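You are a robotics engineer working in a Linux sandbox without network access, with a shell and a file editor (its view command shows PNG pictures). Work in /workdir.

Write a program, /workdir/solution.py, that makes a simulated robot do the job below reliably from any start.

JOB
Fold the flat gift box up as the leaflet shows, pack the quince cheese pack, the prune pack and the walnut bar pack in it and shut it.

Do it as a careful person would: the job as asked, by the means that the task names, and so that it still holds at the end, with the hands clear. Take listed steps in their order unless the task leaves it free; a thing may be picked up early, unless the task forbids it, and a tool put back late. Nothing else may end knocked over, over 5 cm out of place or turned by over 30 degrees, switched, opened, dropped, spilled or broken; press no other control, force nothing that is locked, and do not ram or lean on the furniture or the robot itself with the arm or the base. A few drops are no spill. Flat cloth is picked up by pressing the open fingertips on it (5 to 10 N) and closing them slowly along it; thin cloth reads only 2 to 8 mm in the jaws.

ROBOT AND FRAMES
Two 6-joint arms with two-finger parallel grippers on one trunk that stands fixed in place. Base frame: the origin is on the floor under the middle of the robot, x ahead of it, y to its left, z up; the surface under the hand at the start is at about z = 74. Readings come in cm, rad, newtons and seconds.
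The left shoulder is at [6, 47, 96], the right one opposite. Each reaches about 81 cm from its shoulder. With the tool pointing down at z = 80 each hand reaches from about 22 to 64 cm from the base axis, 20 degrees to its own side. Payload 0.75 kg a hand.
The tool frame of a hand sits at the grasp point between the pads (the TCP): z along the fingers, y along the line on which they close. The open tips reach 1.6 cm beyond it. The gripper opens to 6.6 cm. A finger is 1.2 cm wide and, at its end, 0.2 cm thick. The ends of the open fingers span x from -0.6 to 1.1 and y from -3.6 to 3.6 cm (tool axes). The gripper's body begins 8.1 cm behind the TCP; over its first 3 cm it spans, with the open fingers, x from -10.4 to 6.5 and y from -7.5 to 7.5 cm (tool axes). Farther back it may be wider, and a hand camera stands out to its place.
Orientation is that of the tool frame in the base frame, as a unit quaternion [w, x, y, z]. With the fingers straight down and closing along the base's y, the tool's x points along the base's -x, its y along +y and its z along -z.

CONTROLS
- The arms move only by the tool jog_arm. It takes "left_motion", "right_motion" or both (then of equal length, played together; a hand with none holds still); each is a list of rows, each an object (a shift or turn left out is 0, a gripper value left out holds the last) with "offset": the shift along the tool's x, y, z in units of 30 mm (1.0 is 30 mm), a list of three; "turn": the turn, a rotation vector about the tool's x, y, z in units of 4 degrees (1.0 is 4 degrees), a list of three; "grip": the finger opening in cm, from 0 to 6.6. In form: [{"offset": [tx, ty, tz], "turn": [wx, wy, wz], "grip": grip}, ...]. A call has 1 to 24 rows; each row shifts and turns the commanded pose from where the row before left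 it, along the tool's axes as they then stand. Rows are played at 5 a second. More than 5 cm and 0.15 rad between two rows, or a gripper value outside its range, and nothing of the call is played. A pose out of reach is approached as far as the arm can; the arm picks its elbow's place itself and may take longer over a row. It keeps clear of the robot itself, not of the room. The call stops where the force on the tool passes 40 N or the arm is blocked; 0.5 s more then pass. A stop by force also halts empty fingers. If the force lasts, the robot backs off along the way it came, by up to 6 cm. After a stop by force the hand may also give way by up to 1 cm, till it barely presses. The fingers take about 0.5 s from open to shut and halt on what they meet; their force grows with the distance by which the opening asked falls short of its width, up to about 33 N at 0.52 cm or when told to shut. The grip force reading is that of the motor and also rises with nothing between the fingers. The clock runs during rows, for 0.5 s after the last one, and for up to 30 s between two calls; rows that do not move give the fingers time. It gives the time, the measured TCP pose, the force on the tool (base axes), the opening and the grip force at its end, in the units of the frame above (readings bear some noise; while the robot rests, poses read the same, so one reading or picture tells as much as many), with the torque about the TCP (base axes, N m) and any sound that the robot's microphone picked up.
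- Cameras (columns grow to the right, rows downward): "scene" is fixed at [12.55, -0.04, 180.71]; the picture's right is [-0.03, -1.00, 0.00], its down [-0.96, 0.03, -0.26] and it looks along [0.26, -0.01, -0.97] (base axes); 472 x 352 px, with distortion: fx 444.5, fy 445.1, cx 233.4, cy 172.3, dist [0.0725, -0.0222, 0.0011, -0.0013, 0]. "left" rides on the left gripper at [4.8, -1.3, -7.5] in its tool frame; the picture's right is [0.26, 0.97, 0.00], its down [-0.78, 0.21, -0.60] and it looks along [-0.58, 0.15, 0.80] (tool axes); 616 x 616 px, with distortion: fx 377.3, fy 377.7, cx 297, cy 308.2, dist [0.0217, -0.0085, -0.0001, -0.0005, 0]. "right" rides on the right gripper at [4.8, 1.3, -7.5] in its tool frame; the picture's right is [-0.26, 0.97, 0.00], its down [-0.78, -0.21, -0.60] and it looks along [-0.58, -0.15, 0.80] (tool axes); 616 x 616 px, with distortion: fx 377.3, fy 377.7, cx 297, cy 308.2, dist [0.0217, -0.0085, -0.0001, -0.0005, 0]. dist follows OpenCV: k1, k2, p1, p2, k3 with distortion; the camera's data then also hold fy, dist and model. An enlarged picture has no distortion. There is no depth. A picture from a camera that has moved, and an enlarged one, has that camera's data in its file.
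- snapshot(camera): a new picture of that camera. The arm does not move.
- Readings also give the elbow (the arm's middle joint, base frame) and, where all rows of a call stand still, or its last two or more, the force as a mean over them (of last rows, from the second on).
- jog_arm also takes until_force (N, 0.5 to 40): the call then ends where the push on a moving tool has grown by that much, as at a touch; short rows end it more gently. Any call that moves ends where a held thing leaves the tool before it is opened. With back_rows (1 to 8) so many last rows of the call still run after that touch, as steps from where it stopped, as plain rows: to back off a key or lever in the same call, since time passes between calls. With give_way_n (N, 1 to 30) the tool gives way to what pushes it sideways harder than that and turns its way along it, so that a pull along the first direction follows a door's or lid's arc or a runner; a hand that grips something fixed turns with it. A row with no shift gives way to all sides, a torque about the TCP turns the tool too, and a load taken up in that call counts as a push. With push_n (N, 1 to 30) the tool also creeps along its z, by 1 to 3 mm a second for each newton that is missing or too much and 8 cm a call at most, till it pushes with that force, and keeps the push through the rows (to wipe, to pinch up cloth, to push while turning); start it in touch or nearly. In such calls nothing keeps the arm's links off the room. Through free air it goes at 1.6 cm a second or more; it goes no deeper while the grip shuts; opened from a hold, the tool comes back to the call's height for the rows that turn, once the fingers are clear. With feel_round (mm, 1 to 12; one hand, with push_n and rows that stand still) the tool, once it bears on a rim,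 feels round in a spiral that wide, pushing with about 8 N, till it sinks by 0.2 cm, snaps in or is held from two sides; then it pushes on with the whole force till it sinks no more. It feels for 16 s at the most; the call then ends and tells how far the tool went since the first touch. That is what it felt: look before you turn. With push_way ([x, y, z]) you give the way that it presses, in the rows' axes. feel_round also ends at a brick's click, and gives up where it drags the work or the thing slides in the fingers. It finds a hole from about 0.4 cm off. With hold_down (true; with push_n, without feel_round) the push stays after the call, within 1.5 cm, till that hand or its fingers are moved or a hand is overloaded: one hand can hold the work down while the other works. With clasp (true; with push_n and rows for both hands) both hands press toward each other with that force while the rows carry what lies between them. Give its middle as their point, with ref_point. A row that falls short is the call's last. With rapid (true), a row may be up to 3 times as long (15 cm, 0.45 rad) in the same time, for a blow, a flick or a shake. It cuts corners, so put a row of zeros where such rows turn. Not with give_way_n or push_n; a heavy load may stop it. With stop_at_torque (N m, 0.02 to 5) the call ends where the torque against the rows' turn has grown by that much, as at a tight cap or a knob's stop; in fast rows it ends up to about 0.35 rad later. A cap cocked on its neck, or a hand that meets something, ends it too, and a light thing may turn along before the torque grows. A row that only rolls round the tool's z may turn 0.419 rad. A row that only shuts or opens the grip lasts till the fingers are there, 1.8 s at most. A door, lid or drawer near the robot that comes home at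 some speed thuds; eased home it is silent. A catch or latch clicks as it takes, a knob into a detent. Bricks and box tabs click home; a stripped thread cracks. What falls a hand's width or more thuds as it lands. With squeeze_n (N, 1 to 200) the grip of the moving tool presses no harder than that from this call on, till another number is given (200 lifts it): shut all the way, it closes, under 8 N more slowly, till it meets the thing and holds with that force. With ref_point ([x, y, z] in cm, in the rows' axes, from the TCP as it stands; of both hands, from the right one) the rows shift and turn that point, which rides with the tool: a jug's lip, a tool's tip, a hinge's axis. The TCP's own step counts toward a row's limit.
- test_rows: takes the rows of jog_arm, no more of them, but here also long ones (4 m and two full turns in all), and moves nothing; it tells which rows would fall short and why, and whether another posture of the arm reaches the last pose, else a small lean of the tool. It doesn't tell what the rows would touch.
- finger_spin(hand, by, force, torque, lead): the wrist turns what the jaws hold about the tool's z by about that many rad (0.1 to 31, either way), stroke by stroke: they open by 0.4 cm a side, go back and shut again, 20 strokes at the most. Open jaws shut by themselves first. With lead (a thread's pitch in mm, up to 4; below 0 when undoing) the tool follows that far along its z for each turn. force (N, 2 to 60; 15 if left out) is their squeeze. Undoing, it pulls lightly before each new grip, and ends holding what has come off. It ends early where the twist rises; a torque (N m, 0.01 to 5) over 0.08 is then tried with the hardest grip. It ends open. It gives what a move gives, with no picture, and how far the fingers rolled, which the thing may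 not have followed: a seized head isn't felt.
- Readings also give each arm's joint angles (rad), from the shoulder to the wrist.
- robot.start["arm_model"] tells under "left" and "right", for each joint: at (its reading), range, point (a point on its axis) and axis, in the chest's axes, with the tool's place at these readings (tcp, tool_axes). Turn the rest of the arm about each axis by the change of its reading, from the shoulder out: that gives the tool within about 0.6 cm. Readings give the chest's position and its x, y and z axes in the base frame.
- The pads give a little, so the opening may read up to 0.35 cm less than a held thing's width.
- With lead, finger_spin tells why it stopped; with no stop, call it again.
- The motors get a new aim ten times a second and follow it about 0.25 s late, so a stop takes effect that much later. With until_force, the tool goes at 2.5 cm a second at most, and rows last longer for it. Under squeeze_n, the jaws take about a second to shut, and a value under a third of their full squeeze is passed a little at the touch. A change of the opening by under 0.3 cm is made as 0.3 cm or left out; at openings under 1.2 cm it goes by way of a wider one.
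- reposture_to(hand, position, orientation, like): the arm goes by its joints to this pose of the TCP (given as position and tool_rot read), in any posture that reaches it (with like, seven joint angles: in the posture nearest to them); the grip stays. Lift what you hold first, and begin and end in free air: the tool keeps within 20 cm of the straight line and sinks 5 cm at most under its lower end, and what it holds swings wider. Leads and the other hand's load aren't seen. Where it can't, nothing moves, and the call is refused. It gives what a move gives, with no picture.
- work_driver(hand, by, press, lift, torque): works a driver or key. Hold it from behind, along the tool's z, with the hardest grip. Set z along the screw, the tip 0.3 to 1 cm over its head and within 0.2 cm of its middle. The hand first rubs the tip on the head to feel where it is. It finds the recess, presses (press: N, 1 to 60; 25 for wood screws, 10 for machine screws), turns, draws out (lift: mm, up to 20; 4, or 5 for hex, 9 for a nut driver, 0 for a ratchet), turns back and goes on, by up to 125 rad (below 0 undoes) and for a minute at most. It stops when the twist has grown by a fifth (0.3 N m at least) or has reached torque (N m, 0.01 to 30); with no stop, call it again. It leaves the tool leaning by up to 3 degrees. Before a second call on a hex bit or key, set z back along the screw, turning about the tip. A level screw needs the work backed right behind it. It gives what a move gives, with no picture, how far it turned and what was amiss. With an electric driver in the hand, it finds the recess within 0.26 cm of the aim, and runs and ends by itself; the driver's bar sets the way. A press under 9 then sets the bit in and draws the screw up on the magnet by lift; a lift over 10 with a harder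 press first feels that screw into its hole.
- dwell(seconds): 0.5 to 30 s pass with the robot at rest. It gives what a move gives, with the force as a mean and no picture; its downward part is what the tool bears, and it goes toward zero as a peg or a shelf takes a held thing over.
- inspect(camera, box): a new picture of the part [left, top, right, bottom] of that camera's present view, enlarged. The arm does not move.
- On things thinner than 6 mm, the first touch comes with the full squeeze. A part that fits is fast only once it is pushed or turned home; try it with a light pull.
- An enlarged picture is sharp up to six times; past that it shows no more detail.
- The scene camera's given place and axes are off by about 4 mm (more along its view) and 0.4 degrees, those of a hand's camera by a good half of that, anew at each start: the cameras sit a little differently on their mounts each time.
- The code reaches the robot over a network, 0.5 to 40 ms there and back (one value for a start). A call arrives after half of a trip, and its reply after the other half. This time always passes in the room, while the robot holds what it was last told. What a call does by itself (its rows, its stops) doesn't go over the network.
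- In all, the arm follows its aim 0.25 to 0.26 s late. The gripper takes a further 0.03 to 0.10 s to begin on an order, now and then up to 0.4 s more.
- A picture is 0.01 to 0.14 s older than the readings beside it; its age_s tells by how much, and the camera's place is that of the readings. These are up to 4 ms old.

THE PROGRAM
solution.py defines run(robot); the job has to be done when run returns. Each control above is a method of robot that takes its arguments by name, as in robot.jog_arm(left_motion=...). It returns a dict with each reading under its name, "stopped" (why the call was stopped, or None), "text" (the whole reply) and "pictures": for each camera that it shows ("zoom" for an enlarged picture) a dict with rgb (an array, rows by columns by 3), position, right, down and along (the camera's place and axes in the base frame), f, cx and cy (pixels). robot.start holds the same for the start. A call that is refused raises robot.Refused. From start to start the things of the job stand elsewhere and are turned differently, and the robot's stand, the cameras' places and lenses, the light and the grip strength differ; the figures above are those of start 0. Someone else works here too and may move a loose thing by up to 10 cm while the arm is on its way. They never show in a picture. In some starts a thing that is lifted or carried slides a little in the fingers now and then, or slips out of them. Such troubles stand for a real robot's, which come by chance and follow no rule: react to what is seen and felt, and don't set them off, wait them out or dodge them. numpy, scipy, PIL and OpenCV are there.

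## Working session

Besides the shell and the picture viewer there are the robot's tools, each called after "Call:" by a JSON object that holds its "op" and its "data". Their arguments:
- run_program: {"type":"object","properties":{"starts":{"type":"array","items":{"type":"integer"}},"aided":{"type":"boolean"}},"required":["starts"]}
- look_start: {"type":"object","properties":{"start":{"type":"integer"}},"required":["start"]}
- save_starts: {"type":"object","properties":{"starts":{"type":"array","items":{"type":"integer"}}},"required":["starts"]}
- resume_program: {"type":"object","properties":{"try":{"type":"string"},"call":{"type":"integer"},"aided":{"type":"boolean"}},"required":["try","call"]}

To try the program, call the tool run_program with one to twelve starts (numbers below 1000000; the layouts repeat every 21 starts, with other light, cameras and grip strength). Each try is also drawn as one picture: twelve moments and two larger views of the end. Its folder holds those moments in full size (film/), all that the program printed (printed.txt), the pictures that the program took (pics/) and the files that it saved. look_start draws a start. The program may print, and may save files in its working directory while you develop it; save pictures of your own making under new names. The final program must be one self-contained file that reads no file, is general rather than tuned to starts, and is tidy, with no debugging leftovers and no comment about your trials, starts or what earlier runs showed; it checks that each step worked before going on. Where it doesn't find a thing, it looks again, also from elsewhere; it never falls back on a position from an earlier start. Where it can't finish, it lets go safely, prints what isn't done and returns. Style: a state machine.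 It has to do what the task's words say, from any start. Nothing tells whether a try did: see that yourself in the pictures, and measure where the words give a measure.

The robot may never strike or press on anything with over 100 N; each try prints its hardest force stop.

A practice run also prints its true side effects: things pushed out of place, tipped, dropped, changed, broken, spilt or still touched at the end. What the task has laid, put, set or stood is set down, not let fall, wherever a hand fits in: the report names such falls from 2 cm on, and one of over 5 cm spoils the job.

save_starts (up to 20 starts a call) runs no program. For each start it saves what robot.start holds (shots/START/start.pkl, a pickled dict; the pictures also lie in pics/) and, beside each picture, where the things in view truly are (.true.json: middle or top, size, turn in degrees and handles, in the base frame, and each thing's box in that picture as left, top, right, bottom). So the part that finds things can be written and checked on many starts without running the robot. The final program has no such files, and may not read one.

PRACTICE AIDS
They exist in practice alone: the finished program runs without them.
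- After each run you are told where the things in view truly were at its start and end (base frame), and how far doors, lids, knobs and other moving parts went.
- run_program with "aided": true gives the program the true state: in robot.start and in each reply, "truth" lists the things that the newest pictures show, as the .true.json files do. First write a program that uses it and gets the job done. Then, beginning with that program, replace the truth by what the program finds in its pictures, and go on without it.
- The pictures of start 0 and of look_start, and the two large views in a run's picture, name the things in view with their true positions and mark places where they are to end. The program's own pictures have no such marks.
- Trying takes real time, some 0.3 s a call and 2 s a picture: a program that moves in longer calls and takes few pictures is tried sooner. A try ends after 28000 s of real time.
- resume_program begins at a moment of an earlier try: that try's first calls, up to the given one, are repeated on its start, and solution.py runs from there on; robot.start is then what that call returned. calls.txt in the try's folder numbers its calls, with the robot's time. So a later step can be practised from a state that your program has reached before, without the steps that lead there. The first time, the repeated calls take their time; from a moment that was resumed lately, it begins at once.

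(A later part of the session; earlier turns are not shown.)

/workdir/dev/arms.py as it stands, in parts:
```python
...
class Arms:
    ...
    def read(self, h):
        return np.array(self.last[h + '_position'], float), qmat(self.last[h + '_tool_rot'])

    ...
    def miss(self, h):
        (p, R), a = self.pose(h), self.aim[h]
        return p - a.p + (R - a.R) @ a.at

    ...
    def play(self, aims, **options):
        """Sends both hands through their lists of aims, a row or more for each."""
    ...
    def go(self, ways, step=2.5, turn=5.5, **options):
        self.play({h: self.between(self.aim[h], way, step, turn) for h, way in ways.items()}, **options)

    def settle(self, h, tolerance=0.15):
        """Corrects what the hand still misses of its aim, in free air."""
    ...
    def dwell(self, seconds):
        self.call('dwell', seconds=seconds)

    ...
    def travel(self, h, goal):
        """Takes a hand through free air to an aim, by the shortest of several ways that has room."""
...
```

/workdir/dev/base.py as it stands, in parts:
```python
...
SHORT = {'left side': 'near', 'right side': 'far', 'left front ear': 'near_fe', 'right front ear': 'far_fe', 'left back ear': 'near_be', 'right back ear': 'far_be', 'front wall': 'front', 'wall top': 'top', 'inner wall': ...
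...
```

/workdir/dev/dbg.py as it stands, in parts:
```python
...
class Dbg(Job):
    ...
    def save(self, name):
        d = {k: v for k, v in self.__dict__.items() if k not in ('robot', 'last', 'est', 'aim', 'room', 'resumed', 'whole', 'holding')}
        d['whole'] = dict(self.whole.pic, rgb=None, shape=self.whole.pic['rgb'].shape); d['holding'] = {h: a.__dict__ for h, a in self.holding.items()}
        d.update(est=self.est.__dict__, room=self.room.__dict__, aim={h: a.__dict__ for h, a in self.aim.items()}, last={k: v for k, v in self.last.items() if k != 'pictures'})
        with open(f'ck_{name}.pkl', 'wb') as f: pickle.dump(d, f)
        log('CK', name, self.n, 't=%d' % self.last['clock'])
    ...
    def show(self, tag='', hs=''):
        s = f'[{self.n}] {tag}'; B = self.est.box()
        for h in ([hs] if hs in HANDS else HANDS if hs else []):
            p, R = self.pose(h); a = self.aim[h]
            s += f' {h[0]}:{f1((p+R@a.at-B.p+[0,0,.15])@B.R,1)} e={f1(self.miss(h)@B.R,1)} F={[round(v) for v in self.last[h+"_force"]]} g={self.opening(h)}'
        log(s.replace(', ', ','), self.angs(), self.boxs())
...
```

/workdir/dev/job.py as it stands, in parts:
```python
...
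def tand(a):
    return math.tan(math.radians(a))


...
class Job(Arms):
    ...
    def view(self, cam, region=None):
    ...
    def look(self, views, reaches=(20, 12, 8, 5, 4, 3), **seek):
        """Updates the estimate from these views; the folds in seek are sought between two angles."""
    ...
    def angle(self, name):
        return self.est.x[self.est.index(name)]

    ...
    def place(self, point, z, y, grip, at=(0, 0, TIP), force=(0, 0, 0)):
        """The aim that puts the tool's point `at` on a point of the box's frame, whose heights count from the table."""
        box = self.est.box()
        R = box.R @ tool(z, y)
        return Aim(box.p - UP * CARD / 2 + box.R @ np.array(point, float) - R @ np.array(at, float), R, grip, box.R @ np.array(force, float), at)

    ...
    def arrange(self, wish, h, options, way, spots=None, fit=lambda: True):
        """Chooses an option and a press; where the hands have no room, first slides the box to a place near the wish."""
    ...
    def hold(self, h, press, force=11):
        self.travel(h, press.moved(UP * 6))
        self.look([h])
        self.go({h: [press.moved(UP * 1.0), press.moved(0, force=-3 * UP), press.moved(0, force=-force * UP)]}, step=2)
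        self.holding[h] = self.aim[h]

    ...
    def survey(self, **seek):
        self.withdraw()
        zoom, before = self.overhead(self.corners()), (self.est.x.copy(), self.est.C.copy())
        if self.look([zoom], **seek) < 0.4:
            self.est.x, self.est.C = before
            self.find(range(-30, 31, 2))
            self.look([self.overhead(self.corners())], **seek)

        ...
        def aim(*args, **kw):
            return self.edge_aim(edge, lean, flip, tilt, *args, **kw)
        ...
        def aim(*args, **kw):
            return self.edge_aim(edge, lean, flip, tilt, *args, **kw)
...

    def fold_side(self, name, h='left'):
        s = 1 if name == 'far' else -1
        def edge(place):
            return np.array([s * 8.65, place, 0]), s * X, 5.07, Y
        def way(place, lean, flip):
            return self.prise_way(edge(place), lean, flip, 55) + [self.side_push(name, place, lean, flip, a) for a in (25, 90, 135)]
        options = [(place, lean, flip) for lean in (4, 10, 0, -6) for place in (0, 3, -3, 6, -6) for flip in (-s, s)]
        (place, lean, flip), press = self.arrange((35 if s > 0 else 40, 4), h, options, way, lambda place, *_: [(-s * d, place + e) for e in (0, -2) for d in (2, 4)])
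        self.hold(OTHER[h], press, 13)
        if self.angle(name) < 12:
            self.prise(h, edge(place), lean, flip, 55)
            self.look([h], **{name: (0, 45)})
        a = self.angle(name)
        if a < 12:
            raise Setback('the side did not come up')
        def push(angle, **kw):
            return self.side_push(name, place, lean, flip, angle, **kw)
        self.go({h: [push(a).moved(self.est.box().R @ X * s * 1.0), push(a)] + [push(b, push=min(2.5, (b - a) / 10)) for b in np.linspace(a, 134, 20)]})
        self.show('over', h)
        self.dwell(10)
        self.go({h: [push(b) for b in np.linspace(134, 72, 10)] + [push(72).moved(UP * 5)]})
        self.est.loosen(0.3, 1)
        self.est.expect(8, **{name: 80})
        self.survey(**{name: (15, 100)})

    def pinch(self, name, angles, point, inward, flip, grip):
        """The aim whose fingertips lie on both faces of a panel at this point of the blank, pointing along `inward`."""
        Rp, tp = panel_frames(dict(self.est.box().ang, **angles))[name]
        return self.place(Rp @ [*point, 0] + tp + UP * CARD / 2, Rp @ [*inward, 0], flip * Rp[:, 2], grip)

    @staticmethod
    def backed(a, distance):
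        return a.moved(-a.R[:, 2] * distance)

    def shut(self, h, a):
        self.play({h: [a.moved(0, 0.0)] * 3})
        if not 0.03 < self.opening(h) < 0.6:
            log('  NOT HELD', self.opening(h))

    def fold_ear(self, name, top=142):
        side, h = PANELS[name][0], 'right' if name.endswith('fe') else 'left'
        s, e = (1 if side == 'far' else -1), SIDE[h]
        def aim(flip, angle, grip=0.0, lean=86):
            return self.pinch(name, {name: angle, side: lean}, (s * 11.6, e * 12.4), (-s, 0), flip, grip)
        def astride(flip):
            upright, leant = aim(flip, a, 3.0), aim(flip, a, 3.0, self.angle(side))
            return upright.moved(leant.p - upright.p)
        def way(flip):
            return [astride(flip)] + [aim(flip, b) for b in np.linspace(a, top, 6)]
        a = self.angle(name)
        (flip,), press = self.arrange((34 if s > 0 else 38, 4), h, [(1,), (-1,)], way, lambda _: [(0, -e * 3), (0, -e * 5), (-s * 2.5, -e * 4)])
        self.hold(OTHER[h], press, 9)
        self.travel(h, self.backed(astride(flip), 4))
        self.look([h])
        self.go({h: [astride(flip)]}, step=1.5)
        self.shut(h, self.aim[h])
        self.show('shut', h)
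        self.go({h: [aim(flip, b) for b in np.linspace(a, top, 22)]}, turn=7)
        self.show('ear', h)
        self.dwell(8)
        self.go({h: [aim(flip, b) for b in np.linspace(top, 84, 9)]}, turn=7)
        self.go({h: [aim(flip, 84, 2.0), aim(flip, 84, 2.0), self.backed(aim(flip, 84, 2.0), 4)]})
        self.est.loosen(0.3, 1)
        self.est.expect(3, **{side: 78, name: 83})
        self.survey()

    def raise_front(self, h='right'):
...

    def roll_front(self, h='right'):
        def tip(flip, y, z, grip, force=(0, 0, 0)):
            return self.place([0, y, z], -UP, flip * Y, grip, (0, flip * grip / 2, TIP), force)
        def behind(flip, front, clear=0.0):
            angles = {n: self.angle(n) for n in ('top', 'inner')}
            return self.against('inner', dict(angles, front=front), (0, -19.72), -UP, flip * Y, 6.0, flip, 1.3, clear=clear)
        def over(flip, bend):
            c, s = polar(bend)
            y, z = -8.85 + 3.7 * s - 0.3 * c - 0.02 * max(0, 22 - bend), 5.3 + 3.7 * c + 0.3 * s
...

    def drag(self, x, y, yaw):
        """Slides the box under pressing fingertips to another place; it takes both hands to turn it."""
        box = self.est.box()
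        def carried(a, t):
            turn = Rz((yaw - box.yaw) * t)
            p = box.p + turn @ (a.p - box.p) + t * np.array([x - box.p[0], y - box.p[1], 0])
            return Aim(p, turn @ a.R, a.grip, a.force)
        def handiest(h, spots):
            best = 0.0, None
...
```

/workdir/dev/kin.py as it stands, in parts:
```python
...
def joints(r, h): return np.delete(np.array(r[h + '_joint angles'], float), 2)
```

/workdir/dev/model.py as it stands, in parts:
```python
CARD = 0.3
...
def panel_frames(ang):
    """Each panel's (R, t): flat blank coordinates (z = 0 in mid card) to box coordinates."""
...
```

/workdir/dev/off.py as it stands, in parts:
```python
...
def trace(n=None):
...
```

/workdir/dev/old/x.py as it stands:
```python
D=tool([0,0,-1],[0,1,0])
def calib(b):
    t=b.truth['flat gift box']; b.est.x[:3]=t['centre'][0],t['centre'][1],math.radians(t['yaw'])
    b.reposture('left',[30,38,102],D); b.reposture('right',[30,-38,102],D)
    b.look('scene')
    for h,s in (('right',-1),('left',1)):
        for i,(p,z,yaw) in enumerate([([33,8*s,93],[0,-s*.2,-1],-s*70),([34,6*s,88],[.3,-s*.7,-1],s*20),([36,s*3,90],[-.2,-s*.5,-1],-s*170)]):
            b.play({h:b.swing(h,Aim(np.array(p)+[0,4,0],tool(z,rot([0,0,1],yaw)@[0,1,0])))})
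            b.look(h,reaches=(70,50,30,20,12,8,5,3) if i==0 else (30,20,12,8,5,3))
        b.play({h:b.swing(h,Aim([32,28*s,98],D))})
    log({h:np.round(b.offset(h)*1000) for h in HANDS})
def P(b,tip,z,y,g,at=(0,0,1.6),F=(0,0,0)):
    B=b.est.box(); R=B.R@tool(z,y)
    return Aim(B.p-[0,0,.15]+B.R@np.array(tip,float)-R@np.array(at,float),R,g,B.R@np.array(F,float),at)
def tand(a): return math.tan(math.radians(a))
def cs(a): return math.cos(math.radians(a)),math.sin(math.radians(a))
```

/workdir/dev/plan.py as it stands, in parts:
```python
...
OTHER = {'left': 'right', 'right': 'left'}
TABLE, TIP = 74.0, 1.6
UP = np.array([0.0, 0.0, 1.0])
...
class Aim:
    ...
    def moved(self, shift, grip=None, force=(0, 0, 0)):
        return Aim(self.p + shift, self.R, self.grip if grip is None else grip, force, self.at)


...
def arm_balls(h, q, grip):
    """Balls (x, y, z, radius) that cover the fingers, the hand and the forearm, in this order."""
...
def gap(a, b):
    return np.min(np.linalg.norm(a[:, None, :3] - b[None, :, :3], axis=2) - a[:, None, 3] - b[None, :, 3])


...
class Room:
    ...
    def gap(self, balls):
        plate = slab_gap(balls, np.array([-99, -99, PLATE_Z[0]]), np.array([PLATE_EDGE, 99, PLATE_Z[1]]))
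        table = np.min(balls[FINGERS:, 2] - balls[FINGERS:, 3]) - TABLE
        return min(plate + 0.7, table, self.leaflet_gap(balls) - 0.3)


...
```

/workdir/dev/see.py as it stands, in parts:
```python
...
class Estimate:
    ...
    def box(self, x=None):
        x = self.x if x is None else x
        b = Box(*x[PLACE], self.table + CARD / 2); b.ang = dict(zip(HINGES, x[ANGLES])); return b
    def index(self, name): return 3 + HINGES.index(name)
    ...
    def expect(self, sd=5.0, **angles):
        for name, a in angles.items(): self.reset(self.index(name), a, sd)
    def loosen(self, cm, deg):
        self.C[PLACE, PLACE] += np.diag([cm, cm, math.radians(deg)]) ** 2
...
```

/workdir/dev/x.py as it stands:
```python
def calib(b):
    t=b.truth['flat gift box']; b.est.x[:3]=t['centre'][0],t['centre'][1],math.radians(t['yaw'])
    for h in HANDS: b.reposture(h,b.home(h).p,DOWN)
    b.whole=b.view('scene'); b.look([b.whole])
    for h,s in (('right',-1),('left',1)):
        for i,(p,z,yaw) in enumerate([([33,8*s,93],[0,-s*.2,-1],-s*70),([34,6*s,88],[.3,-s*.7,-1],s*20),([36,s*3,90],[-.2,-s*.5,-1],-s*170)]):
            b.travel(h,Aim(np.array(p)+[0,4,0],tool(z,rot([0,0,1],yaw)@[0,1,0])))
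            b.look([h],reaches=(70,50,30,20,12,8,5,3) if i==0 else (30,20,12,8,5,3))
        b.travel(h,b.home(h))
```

```bash
cd /workdir/dev; ./l
```

```text
[151] look s 0.15 63 d=[-1.6,-0.5,5.4]   
   find [34.0, 4.0, -0.11] 0.87
[153] look s 0.82 343 d=[-0.2,-0.5,-0.3]   
[155] look r 0.62 51 d=[-0.2,-0.5,-0.3]   
[158] look l 0.84 43 d=[-0.3,-0.5,-0.3]   box=34.4,4.5,-6
[161] dragged l:[-1.8,23.1,0.6] e=[-0.1,0.4,0.1] F=[-2,7,6] g=5.0 r:[0.7,-1.8,0.5] e=[-1.0,0.1,-0.0] F=[-10,-8,16] g=5.0  box=35.1,5.8,-1
[166] look s 0.82 341 d=[-0.3,-0.5,-0.0]   box=35.3,5.9,-1
CK d3 166 t=400
   choose right 1.3 (-1,) [-0.0, 5.0, 0.4, 0.4, -0.1, -0.9]
[168] look l 0.45 30 d=[-0.3,-0.5,-0.0]   
[171] look r 0.54 34 d=[-0.3,-0.6,0.0]   
[173] look r 0.70 33 d=[-0.3,-0.4,-0.0]   box=35.3,5.8,-1
[174] down r:[-0.0,-20.5,0.0] e=[-0.0,-0.1,-0.0] F=[-3,-6,14] g=6.59  
[176] in r:[0.2,-19.8,0.0] e=[0.2,-0.1,-0.0] F=[-5,-15,11] g=6.59  
[177] up r:[0.3,-16.8,4.8] e=[0.3,0.7,0.7] F=[-4,-10,2] g=6.59 inner=57 top=13 box=35.4,5.8,-1
[179] look r 0.52 33 d=[-0.2,-0.5,0.2]  front=1 inner=25 top=1 
[180] under r:[0.2,-15.9,3.2] e=[0.2,-0.3,-0.2] F=[0,-2,-6] g=3.0 front=4 inner=36 top=6 
[182] shut r:[0.3,-16.3,2.8] e=[0.3,0.3,0.2] F=[0,3,1] g=0.18 front=7 inner=39 top=8 
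[183] front up r:[0.1,-9.6,8.2] e=[0.1,-0.7,-0.7] F=[-8,-16,-2] g=0.18 front=86 inner=9 near_fe=88 far_fe=88 far=76 top=-1 box=35.3,5.6,-1
[190] look s 0.73 310 d=[-0.2,-0.5,-0.1] WRONG {front: 57/48, inner: 6/22} front=48 inner=22 near_fe?=84 far_fe?=82 top=1 box=35.3,5.7,-1
CK front 190 t=443
   choose right 1.3 (1,) [0.0, 5.0, 0.4, 0.4, -0.1, -0.9]
[192] look l 0.54 38 d=[-0.2,-0.5,-0.1]   
[195] look r 0.71 7 d=[-0.2,-0.4,-0.1]   box=35.3,5.6,-1
[196] upright r:[0.3,-8.5,9.1] e=[0.3,-0.4,-0.2] F=[-8,-12,1] g=5.96 front=84 inner=29 near_fe=88 far_fe=88 far=75 top=4 
[197] bend r:[0.1,-6.5,8.0] e=[0.1,-0.0,-0.1] F=[-7,-13,4] g=5.96 front=91 inner=45 near_fe=93 far_fe=93 top=8 
[199] bend r:[0.1,-5.6,6.2] e=[0.1,-0.5,0.6] F=[-9,-15,17] g=5.85 inner=79 near_fe=92 near=77 far=77 top=6 box=35.3,5.7,-1
[201] bend r:[0.2,-5.7,5.1] e=[0.2,0.3,2.2] F=[-4,-4,28] g=3.51 inner=93 near=80 far_fe=92 far=80 top=10 
[203] squeeze r:[0.2,-7.6,5.1] e=[0.2,0.5,2.5] F=[-9,-10,24] g=3.18 inner=96 near_fe=91 top=9 
[204] squeeze r:[0.3,-7.9,5.1] e=[0.3,0.5,2.8] F=[-4,-5,23] g=2.55 inner=100 far_fe=91 top=7 box=35.4,5.7,-1
[205] squeeze r:[0.3,-8.1,5.1] e=[0.3,0.6,3.0] F=[-5,-6,24] g=2.15 inner=104 near=81 far=81 top=6 
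[206] squeeze r:[0.3,-8.2,5.1] e=[0.3,0.6,3.1] F=[-6,-8,25] g=1.89 inner=107 
[212] look s 0.51 262 d=[-0.2,-0.6,0.1] WRONG {near: 87/78, far_fe: 90/82, near_fe: 90/84, front: 90/52, top: 90/2, inner: 90/59} front=52 inner=59 near_fe?=84 near=78 far_fe?=82 far?=78 top=2 
CK rolled 212 t=477
```

```bash
cd /workdir/dev; python3 - <<'EOF'
s=open('job.py').read()
a=s.index('    def roll_front'); b=s.index('    def drag(')
s=s[:a]+'''    def crease_top(self, h='right'):
        """Bends the crease at the front wall's top, with the pads over the narrow strip beyond it."""
        def held(flip, front, top, grip=0.0):
            return self.pinch('top', {'front': front, 'top': top}, (0, -14.36), (0, 1), flip, grip)
        def astride(flip):
            return held(flip, self.angle('front'), self.angle('top') + self.angle('inner') / 2, 3.5)
        def way(flip):
            return [self.backed(astride(flip), 7), astride(flip), held(flip, 35, 50), held(flip, 20, 100)]
        (flip,), press = self.arrange((35, 4), h, [(1,), (-1,)], way, lambda _: [(0, 3), (0, 5), (0, 1)])
        self.hold(OTHER[h], press, 12)
        self.travel(h, self.backed(astride(flip), 7))
        self.look([h])
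        self.go({h: [self.backed(astride(flip), 3)]})
        self.look([h])
        self.go({h: [astride(flip)]}, step=1)
        self.settle(h)
        a = self.angle('front')
        self.shut(h, astride(flip))
        self.show('shut', h)
        self.go({h: [held(flip, np.interp(b, [0, 100], [a, 20]), b) for b in np.linspace(10, 50, 8)]})
        self.show('top', h)
        self.go({h: [held(flip, np.interp(b, [0, 100], [a, 20]), b) for b in np.linspace(50, 100, 8)]})
        self.show('top', h)
        self.view('left')
        self.dwell(5)
        loose = held(flip, 40, 65, 3.5)
        self.go({h: [held(flip, 40, 65), loose, loose, self.backed(loose, 7)]})
        self.est.loosen(0.3, 1)
        self.est.expect(5, front=42, top=54, inner=24)
        self.look([h])

    def roll_front(self, h='right'):
        def on(flip, front, top, inner, tilt, grip, push=0.0, clear=0.0):
            Rp, tp = panel_frames({'front': front, 'top': top, 'inner': inner})['inner']
            point = Rp @ [0, -18.4, -0.3 - clear] + tp + UP * CARD / 2
            return self.place(point, -UP + Y * tand(tilt), flip * Y, grip, (0, flip * grip / 2, TIP), push * Rp[:, 2])
        def start(flip, clear):
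            return on(flip, *[self.angle(n) for n in ('front', 'top', 'inner')], 20, 5.0, clear=clear)
        def squeeze(flip, grip):
            return self.place([0, np.interp(grip, [1.0, 3.0], [-8.85, -8.0]), np.interp(grip, [1.0, 3.0], [2.0, 2.5])], -UP, flip * Y, grip)
        def rolling(flip):
            return [on(flip, 72, 65, 30, 20, 4.8, 1.5), on(flip, 90, 75, 35, 20, 4.4, 3), on(flip, 90, 88, 55, 3, 3.2, 4)]
        def way(flip):
            return [start(flip, 1.5)] + rolling(flip) + [squeeze(flip, 1.0)]
        (flip,), press = self.arrange((35, 4), h, [(1,), (-1,)], way, lambda _: [(0, 3), (0, 5), (0, 1)])
        if OTHER[h] not in self.holding:
            self.hold(OTHER[h], press, 12)
        self.travel(h, start(flip, 1.5).moved(UP * 2))
        self.go({h: [start(flip, 1.5), start(flip, 0)]})
        for a in rolling(flip):
            self.go({h: [a]}, step=0.6, turn=3)
            self.show('bend', h)
            self.view('left')
        for g in (2.4, 1.6, 0):
            self.play({h: [squeeze(flip, g)] * 3})
            self.show('squeeze', h)
        self.view('left')
        self.go({h: [squeeze(flip, 1.0).moved(0, 3.0)] * 2 + [squeeze(flip, 1.0).moved(UP * 6, 3.0)]})
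        self.est.loosen(0.3, 1)
        self.est.expect(3, front=90, top=90, inner=90, far=88, near=88, far_fe=90, near_fe=90)
        self.survey()

'''+s[b:]
open('job.py','w').write(s)
EOF
cat > e1.py <<'EOF'
CHEAT=True
def run(robot):
    b = Dbg(robot); b.est.expect(4,front=48,inner=22)
    b.crease_top(); b.save('top')
    b.roll_front(); b.save('rolled')
EOF
./mk x.py e1.py 25 front
```

```text
resume 025_start5 call 190
```

Call:
{"op": "resume_program", "data": {"try": "025_start5", "call": 190, "aided": true}}

```text
start 5: the program ran to its end; ended at 481 s after 27 calls; force stops 1, the hardest at 40 N; side effects: sweet box is still touched; sweet box inner is still touched; picture: runs/026_start5/film.png
truly, at the start (base frame, cm): flat gift box middle [33.8, 5.1, 74.1], turned -8.0 degrees; quince cheese pack middle [29.9, -26.1, 75.1], turned -164.0 degrees; flat gift box inside top [33.8, 5.3, 74.3], turned -8.0 degrees; prune pack middle [32.3, -41.4, 75.1], turned -73.0 degrees; walnut bar pack middle [42.2, -21.0, 75.0], turned 80.0 degrees; flat gift box front wall middle [32.1, -6.5, 74.1], turned to -0.0 degrees (shut 90.0, open 0.0); flat gift box wall top middle [31.7, -9.3, 74.1], turned to -0.0 degrees (shut 90.0, open 0.0); flat gift box left front ear middle [21.0, -4.9, 74.1], turned to -0.0 degrees (shut 90.0, open 0.0); flat gift box left side middle [22.6, 6.7, 74.1], turned to 0.0 degrees (shut 90.0, open 0.0); flat gift box inner wall middle [31.3, -12.1, 74.1], turned to 0.0 degrees (shut 90.0, open 0.0); flat gift box right front ear middle [43.2, -8.1, 74.1], turned to -0.0 degrees (shut 90.0, open 0.0); flat gift box right side middle [44.9, 3.6, 74.1], turned to 0.0 degrees (shut 90.0, open 0.0); flat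 gift box back wall middle [35.4, 16.8, 74.1], turned to -0.0 degrees (shut 90.0, open 0.0); flat gift box left back ear middle [24.3, 18.3, 74.1], turned to 0.0 degrees (shut 90.0, open 0.0); flat gift box right back ear middle [46.5, 15.1, 74.1], turned to 0.0 degrees (shut 90.0, open 0.0); flat gift box lid middle [37.0, 27.9, 74.1], turned to 0.0 degrees (shut 90.0, open 0.0)
truly, at the end (base frame, cm): flat gift box middle [35.4, 5.7, 74.1], turned -1.0 degrees; quince cheese pack middle [29.9, -26.1, 75.1], turned -164.0 degrees; flat gift box inside top [35.4, 5.9, 74.3], turned -1.0 degrees; prune pack middle [32.3, -41.4, 75.1], turned -73.0 degrees; walnut bar pack middle [42.2, -21.0, 75.0], turned 80.0 degrees; flat gift box inner wall middle [35.4, -0.2, 79.7], turned to 29.5 degrees (shut 90.0, open 0.0); flat gift box wall top middle [35.3, -3.0, 79.4], turned to 55.6 degrees (shut 90.0, open 0.0); flat gift box front wall middle [35.3, -3.4, 76.7], turned to 91.6 degrees (shut 90.0, open 0.0); flat gift box back wall middle [35.6, 17.4, 74.2], turned to -0.0 degrees (shut 90.0, open 0.0); flat gift box left back ear middle [29.4, 14.9, 77.1], turned to 83.1 degrees (shut 90.0, open 0.0); flat gift box right front ear middle [41.6, -2.2, 77.0], turned to 109.1 degrees (shut 90.0, open 0.0); flat gift box right back ear middle [41.7, 14.8, 77.0], turned to 83.5 degrees (shut 90.0, open 0.0); flat gift box left front ear middle [29.0, -1.9, 77.0], turned to 113.1 degrees (shut 90.0, open 0.0); flat gift box left side middle [26.4, 5.8, 76.7], turned to 82.1 degrees (shut 90.0, open 0.0); flat gift box right side middle [44.4, 5.6, 76.7], turned to 82.5 degrees (shut 90.0, open 0.0); flat gift box lid middle [35.7, 28.6, 74.1], turned to -0.1 degrees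 (shut 90.0, open 0.0)
truly, parts that move: flat gift box front wall turns from 90 (shut) to 0 (open) degrees: -0 at the start, -0 to 93.2 on the way, 91.6 at the end; flat gift box wall top turns from 90 (shut) to 0 (open) degrees: -0 at the start, -1.4 to 77 on the way, 55.6 at the end; flat gift box left front ear turns from 90 (shut) to 0 (open) degrees: -0 at the start, -0 to 125.3 on the way, 113.1 at the end; flat gift box left side turns from 90 (shut) to 0 (open) degrees: 0 at the start, 0 to 84.2 on the way, 82.1 at the end; flat gift box inner wall turns from 90 (shut) to 0 (open) degrees: 0 at the start, 0 to 56.6 on the way, 29.5 at the end; flat gift box right front ear turns from 90 (shut) to 0 (open) degrees: -0 at the start, -0 to 125.5 on the way, 109.1 at the end; flat gift box right side turns from 90 (shut) to 0 (open) degrees: 0 at the start, 0 to 84.3 on the way, 82.5 at the end; flat gift box back wall turns from 90 (shut) to 0 (open) degrees: -0 at the start, -0 to 0.3 on the way, -0 at the end
```

```bash
cd /workdir/dev; ./l
```

```text
   choose right 1.0 (1,) [0.0, 5.0, 0.4, 0.4, -0.1, -0.9]
[192] look l 0.48 34 d=[-0.2,-0.5,-0.1]   
[195] look r 0.45 28 d=[-0.2,-0.4,-0.1]   box=35.3,5.6,-1
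[197] look r 0.53 18 d=[-0.2,-0.4,-0.1]   
[201] shut r:[-0.2,-12.7,3.8] e=[-0.2,-0.1,-0.2] F=[7,7,0] g=0.26 front=47 inner=12 top=9 
[202] top r:[-0.1,-12.9,3.6] e=[-0.1,0.5,0.5] F=[-7,-8,8] g=0.26 front=45 top=33 
[203] top r:[-0.1,-13.8,2.6] e=[-0.1,0.1,0.7] F=[-9,-14,10] g=0.3 front=28 inner=23 top=75 
[207] look r 0.43 9 d=[-0.2,-0.4,-0.2] WRONG {front: 42/38, top: 54/43, inner: 24/18} front=38 inner=18 top=43 
CK top 207 t=468
   choose right 1.3 (1,) [-0.0, 5.0, 0.4, 0.4, -0.1, -0.9]
[210] bend r:[0.2,-7.2,6.3] e=[0.2,-0.2,-0.2] F=[-6,-10,4] g=4.96 front=78 inner=32 near_fe=102 far_fe=102 top=57 
[212] bend r:[0.2,-5.4,5.5] e=[0.2,-0.3,1.0] F=[-13,-22,23] g=4.29 front=93 inner=33 near_fe=125 near=84 far_fe=126 far=84 top=56 box=35.3,5.7,-1
[214] bend r:[0.3,-5.6,5.4] e=[0.3,0.5,2.7] F=[-14,-16,30] g=3.4 inner=38 far_fe=125 top=53 box=35.4,5.7,-1
[216] squeeze r:[0.4,-7.3,5.4] e=[0.4,1.0,3.0] F=[-14,-20,29] g=3.03  
  STOP 217 stopped in row 2 (right hand): the force on the tool passed its limit at 40 N (the readings are from after the stop); the commanded pose is now the me
Traceback (most recent call last):
  File "solution.py", line 1167, in run
    try: _run(robot)
         ~~~~^^^^^^^
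  File "solution.py", line 1160, in run
    b.roll_front(); b.save('rolled')
    ~~~~~~~~~~~~^^
  File "solution.py", line 1040, in roll_front
    self.play({h: [squeeze(flip, g)] * 3})
    ~~~~~~~~~^^^^^^^^^^^^^^^^^^^^^^^^^^^^^
  File "solution.py", line 578, in play
    raise Setback(reply['stopped'] or 'a row fell short')
<run_path>.Setback: stopped in row 2 (right hand): the force on the tool passed its limit at 40 N (the readings are from after the stop); the commanded pose is now the measured one
```

```bash
cd /workdir/dev; ./v w460 197 204 211 213
```

```text
/workdir/runs/026_start5 [197, 204, 211, 213]
```

View /tmp/a.png

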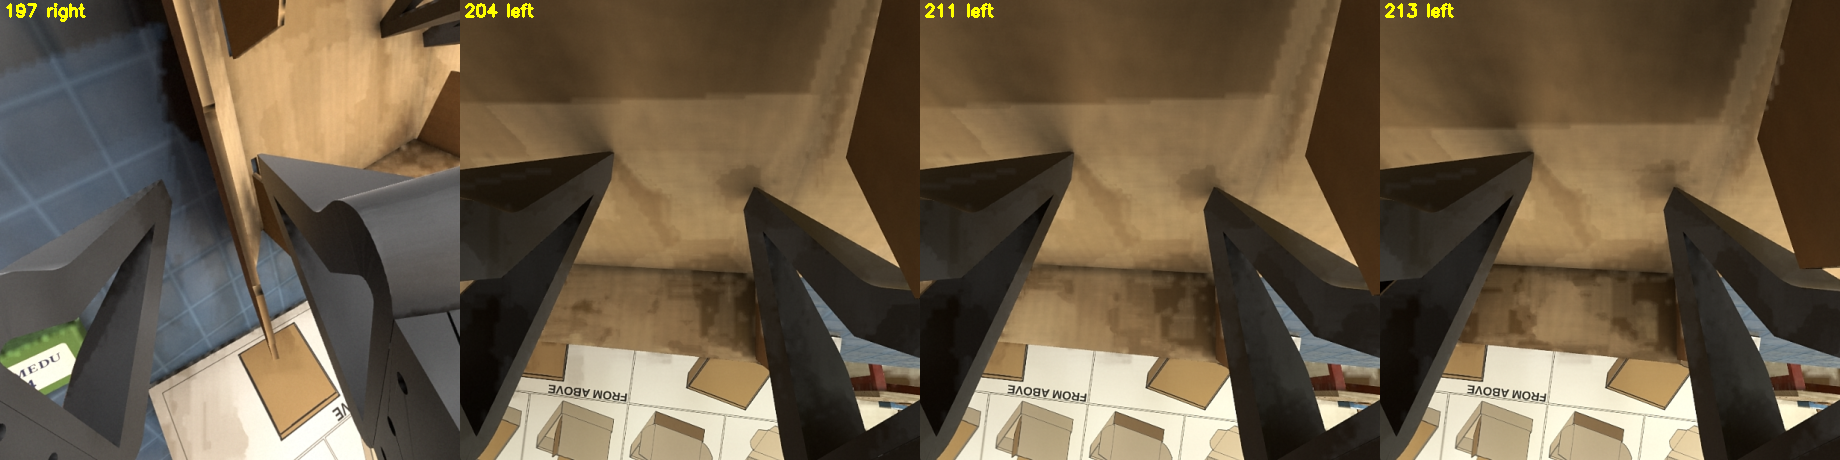

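```bash
cd /workdir/dev; cat > /tmp/t.py <<'EOF'
exec(open('/workdir/dev/off.py').read())
for run in (15,16,17):
    old={}; print('\nRUN',run)
    try: T=trace(run)
    except Exception as e: print(e); continue
    for t in T:
        r=t[2]; A={SHORT[x['name'].replace('flat gift box ','')]:round(x['now']) for x in r.get('truth') or [] if 'now' in x}
        ch={k:v for k,v in A.items() if old.get(k,0)!=v}; old.update(A)
        if ch: print(t[0],round(r['clock']),' '.join(f'{k}={v}' for k,v in ch.items()),[round(v) for v in r['left_force']],end=' | ')
EOF
python3 /tmp/t.py
```

```text
RUN 15
30 62 far=29 [22, -7, -3] | 31 65 far=54 [20, -8, 3] | 32 66 far=23 [-12, 10, 1] | 34 70 far=59 [17, -12, -6] | 35 72 far=27 [-13, 11, 3] | 36 76 far=83 [10, -6, -4] | 37 78 far=40 [-12, 11, 3] | 38 82 far=109 [15, -11, -3] | 39 84 far=54 [-12, 10, 2] | 40 88 far=122 [14, -11, -4] | 41 91 far=68 [-10, 9, 2] | 42 95 far=134 [13, -11, -3] | 43 97 far=78 [-11, 9, 2] | 44 118 far=76 [-3, 2, 1] | 
RUN 16
0 118 far=76 [-4, 3, 1] | 46 120 far=73 [-2, 4, 1] | 47 122 far=68 [-16, 10, 2] | 48 127 far=134 [14, -10, -4] | 49 130 far=72 [-15, 10, 2] | 50 134 far=134 [14, -9, -4] | 52 148 far=80 [-14, 10, 2] | 53 152 far=134 [14, -10, -3] | 54 156 far=80 [-12, 8, 2] | 55 160 far=138 far_be=-5 far_fe=-5 [12, -8, 4] | 56 164 far=81 far_be=-1 far_fe=-1 [-15, 10, 3] | 57 168 far=142 far_be=-14 far_fe=-14 [6, -2, 18] | 58 171 far=82 far_be=-4 far_fe=-4 [-14, 10, 3] | 59 175 far=146 far_be=-24 far_fe=-24 [3, 0, 24] | 60 179 far=84 far_be=-10 far_fe=-10 [-12, 10, 3] | 61 183 far=148 far_be=-29 far_fe=-29 [1, 2, 24] | 62 194 far=160 far_be=-76 far_fe=-76 [2, 1, 18] | 63 197 far=96 far_be=-43 far_fe=-43 [-14, 11, 2] | 
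RUN 17
```

```bash
cd /workdir/dev; cat > /tmp/t.py <<'EOF'
exec(open('/workdir/dev/off.py').read())
for run,ns in ((25,(196,197,199,201,203,206)),(26,(209,210,212,214,216,217))):
    T={t[0]:t for t in trace(run)}
    for n in ns:
        r=T[n][2]; print(n,r['left_position'],r['left_force'],r['right_wrist_torque'],r['right_grasp_force'],round(gap(arm_balls('left',joints(r,'left'),5),arm_balls('right',joints(r,'right'),r['right_gripper_width'])),1))
print([ (x['name'][14:],x.get('size')) for x in T[209][2]['truth']])
EOF
python3 /tmp/t.py; ls ../runs/026_start5/film; python3 -c "
import cv2,glob
f=sorted(glob.glob('/workdir/runs/026_start5/film/*'))
print([cv2.imread(x).shape for x in f if x.endswith('png')][-3:])
im=cv2.imread('/workdir/runs/026_start5/film.png'); print(im.shape); cv2.imwrite('/tmp/a.png',im[-im.shape[0]*2//5:])"
```

```text
196 [34.9, 11.09, 76.1] [-3.3, 4.8, 23.5] [0.03, -0.11, 0.16] 0.1 5.5
197 [34.91, 11.1, 76.1] [-2.7, 4.5, 23.6] [0.17, -0.01, 0.11] 0.0 3.4
199 [34.93, 11.12, 76.09] [-1.4, 2.9, 24.0] [-0.06, 0.28, 0.3] 0.1 1.9
201 [34.95, 11.15, 76.06] [-2.6, 3.6, 25.2] [-0.26, 0.38, 0.16] 0.6 0.9
203 [34.95, 11.16, 76.06] [-1.0, 3.1, 23.7] [-0.3, -0.06, -0.06] 10.7 1.2
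206 [34.99, 11.18, 76.07] [-0.9, 3.5, 23.3] [0.04, 0.15, -0.25] 32.8 1.9
209 [34.89, 10.93, 76.07] [-1.8, 1.6, 21.2] [0.08, -0.1, 0.03] 0.1 12.4
210 [34.9, 10.93, 76.07] [-1.9, 1.8, 21.7] [0.14, -0.1, 0.08] 0.0 6.6
212 [34.93, 10.97, 76.05] [-1.1, 1.4, 21.5] [0.62, 0.02, 0.38] 0.0 4.8
214 [34.94, 10.99, 76.06] [-1.0, 3.8, 22.2] [0.72, 0.19, 0.23] 4.7 1.3
216 [34.95, 11.0, 76.06] [-2.2, 4.1, 21.7] [0.19, 0.13, 0.14] 19.7 0.9
217 [34.95, 10.96, 76.13] [1.0, -2.2, 3.6] [-0.01, -0.02, 0.11] 5.2 1.0
[('', [17.3, 18.3, 0.3]), ('pack', [7.0, 4.5, 2.2]), ('inside', [14.6, 14.6]), ('', [8.5, 4.8, 2.2]), ('k', [8.0, 4.0, 2.0]), ('inner wall', None), ('wall top', None), ('back wall', None), ('left back ear', None), ('front wall', None), ('right back ear', None), ('left side', None), ('right front ear', None), ('left front ear', None), ('right side', None), ('lid', None)]
00_375s.png
01_375s.png
02_395s.png
03_395s.png
04_417s.png
05_417s.png
06_439s.png
07_439s.png
08_466s.png
09_466s.png
10_481s.png
11_481s.png
[(400, 640, 3), (400, 640, 3), (400, 640, 3)]
(1000, 1280, 3)
```

View /tmp/a.png

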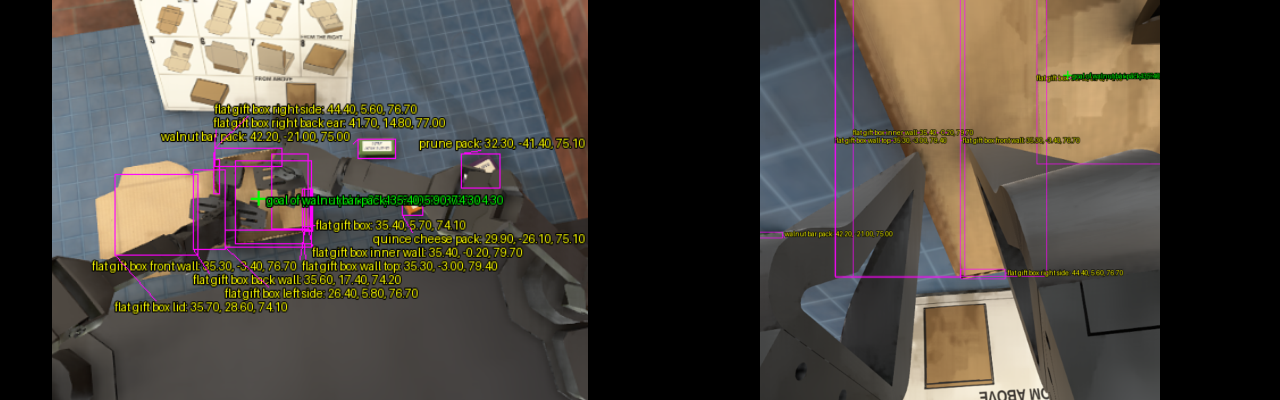

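```bash
cd /workdir/dev
python3 - <<'EOF'
s=open('job.py').read()
a=s.index("        self.go({h: [push(a).moved(self.est.box().R @ X * s * 1.0)"); b=s.index('    def pinch(')
s=s[:a]+'''        self.go({h: [push(a).moved(self.est.box().R @ X * s * 1.0), push(a)] + [push(b, push=min(2.5, (b - a) / 10)) for b in np.linspace(a, 134, 20)]})
        force = 6.0
        for _ in range(4):
            self.go({h: [push(top, push=force)]}, step=0.5)
            self.show('over', h)
            short = self.miss(h)[2]
            if short < 0.1 or force > 16:
                break
            force += min(4, 1 + 5 * short)
        self.dwell(10)
        self.show('held', h)
        self.go({h: [push(b) for b in np.linspace(top, 80, 10)] + [push(80).moved(UP * 5)]})
        self.est.loosen(0.3, 1)
        self.est.expect(8, **{name: 88, name + '_fe': -15, name + '_be': -15})
        self.survey(**{name: (15, 105)})

'''+s[b:]
s=s.replace("def fold_side(self, name, h='left'):","def fold_side(self, name, top=150, h='left'):").replace("for a in (25, 90, 135)]","for a in (25, 90, top)]")
s=s.replace("def aim(flip, angle, grip=0.0, lean=86):","def aim(flip, angle, grip=0.0, lean=88):").replace("self.est.expect(3, **{side: 78, name: 83})","self.est.expect(3, **{side: 87, name: 83})")
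open('job.py','w').write(s)
EOF
cat > e1.py <<'EOF'
CHEAT=True
def run(robot):
    b = Dbg(robot); b.room.least_y=4.0
    b.survey()
    b.fold_side('far'); b.save('far')
    b.fold_side('near'); b.save('near')
    for n in ('near_be','near_fe','far_fe','far_be'):
        b.fold_ear(n); b.save(n)
    b.raise_front(); b.save('front')
    b.crease_top(); b.save('top')
    b.roll_front(); b.save('rolled')
EOF
./mk x.py e1.py 18 cal
```

```text
resume 018_start5 call 26
```

Call:
{"op": "resume_program", "data": {"try": "018_start5", "call": 26, "aided": true}}

```text
start 5: the program ran to its end; ended at 552 s after 209 calls; force stops 0; side effects: none; picture: runs/027_start5/film.png
truly, at the start (base frame, cm): flat gift box middle [33.8, 5.1, 74.1], turned -8.0 degrees; quince cheese pack middle [29.9, -26.1, 75.1], turned -164.0 degrees; flat gift box inside top [33.8, 5.3, 74.3], turned -8.0 degrees; prune pack middle [32.3, -41.4, 75.1], turned -73.0 degrees; walnut bar pack middle [42.2, -21.0, 75.0], turned 80.0 degrees; flat gift box front wall middle [32.1, -6.5, 74.1], turned to -0.0 degrees (shut 90.0, open 0.0); flat gift box wall top middle [31.7, -9.3, 74.1], turned to -0.0 degrees (shut 90.0, open 0.0); flat gift box left front ear middle [21.0, -4.9, 74.1], turned to -0.0 degrees (shut 90.0, open 0.0); flat gift box left side middle [22.6, 6.7, 74.1], turned to 0.0 degrees (shut 90.0, open 0.0); flat gift box inner wall middle [31.3, -12.1, 74.1], turned to 0.0 degrees (shut 90.0, open 0.0); flat gift box right front ear middle [43.2, -8.1, 74.1], turned to -0.0 degrees (shut 90.0, open 0.0); flat gift box right side middle [44.9, 3.6, 74.1], turned to 0.0 degrees (shut 90.0, open 0.0); flat gift box back wall middle [35.4, 16.8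, 74.1], turned to -0.0 degrees (shut 90.0, open 0.0); flat gift box left back ear middle [24.3, 18.3, 74.1], turned to 0.0 degrees (shut 90.0, open 0.0); flat gift box right back ear middle [46.5, 15.1, 74.1], turned to 0.0 degrees (shut 90.0, open 0.0); flat gift box lid middle [37.0, 27.9, 74.1], turned to 0.0 degrees (shut 90.0, open 0.0)
truly, at the end (base frame, cm): flat gift box middle [35.4, 5.1, 74.1], turned -2.0 degrees; quince cheese pack middle [29.9, -26.1, 75.1], turned -164.0 degrees; flat gift box inside top [35.4, 5.3, 74.3], turned -2.0 degrees; prune pack middle [32.3, -41.4, 75.1], turned -73.0 degrees; walnut bar pack middle [42.2, -21.0, 75.0], turned 80.0 degrees; flat gift box lid flap middle [36.7, 38.7, 74.2], turned to 0.1 degrees (shut 90.0, open 0.0); flat gift box lid middle [36.3, 28.0, 74.2], turned to -0.1 degrees (shut 90.0, open 0.0); flat gift box left lid wing middle [26.1, 28.8, 74.2], turned to 0.2 degrees (shut 90.0, open 0.0); flat gift box right lid wing middle [46.5, 27.9, 74.2], turned to 0.2 degrees (shut 90.0, open 0.0); flat gift box left back ear middle [29.9, 14.5, 76.8], turned to 82.5 degrees (shut 90.0, open 0.0); flat gift box back wall middle [35.9, 16.8, 74.2], turned to 0.1 degrees (shut 90.0, open 0.0); flat gift box right back ear middle [41.7, 14.0, 76.8], turned to 84.4 degrees (shut 90.0, open 0.0); flat gift box wall top middle [34.9, -7.3, 78.4], turned to 53.3 degrees (shut 90.0, open 0.0); flat gift box inner wall middle [35.0, -5.3, 80.4], turned to 35.4 degrees (shut 90.0, open 0.0); flat gift box front wall middle [35.0, -5.7, 76.1], turned to 49.8 degrees (shut 90.0, open 0.0); flat gift box left side middle [26.7, 5.5, 76.7], turned to 88.6 degrees (shut 90.0, open 0.0)
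truly, parts that move: flat gift box front wall turns from 90 (shut) to 0 (open) degrees: -0 at the start, -0.1 to 90.4 on the way, 49.8 at the end; flat gift box wall top turns from 90 (shut) to 0 (open) degrees: -0 at the start, -0.1 to 96.6 on the way, 53.3 at the end; flat gift box left front ear turns from 90 (shut) to 0 (open) degrees: -0 at the start, -29.1 to 142.1 on the way, 86 at the end; flat gift box left side turns from 90 (shut) to 0 (open) degrees: 0 at the start, 0 to 148.6 on the way, 88.6 at the end; flat gift box inner wall turns from 90 (shut) to 0 (open) degrees: 0 at the start, 0 to 74 on the way, 35.4 at the end; flat gift box right front ear turns from 90 (shut) to 0 (open) degrees: -0 at the start, -27.9 to 142.3 on the way, 85 at the end; flat gift box right side turns from 90 (shut) to 0 (open) degrees: 0 at the start, 0 to 146.7 on the way, 87.4 at the end; flat gift box back wall turns from 90 (shut) to 0 (open) degrees: -0 at the start, -0.4 to 0.3 on the way, 0.1 at the end
```

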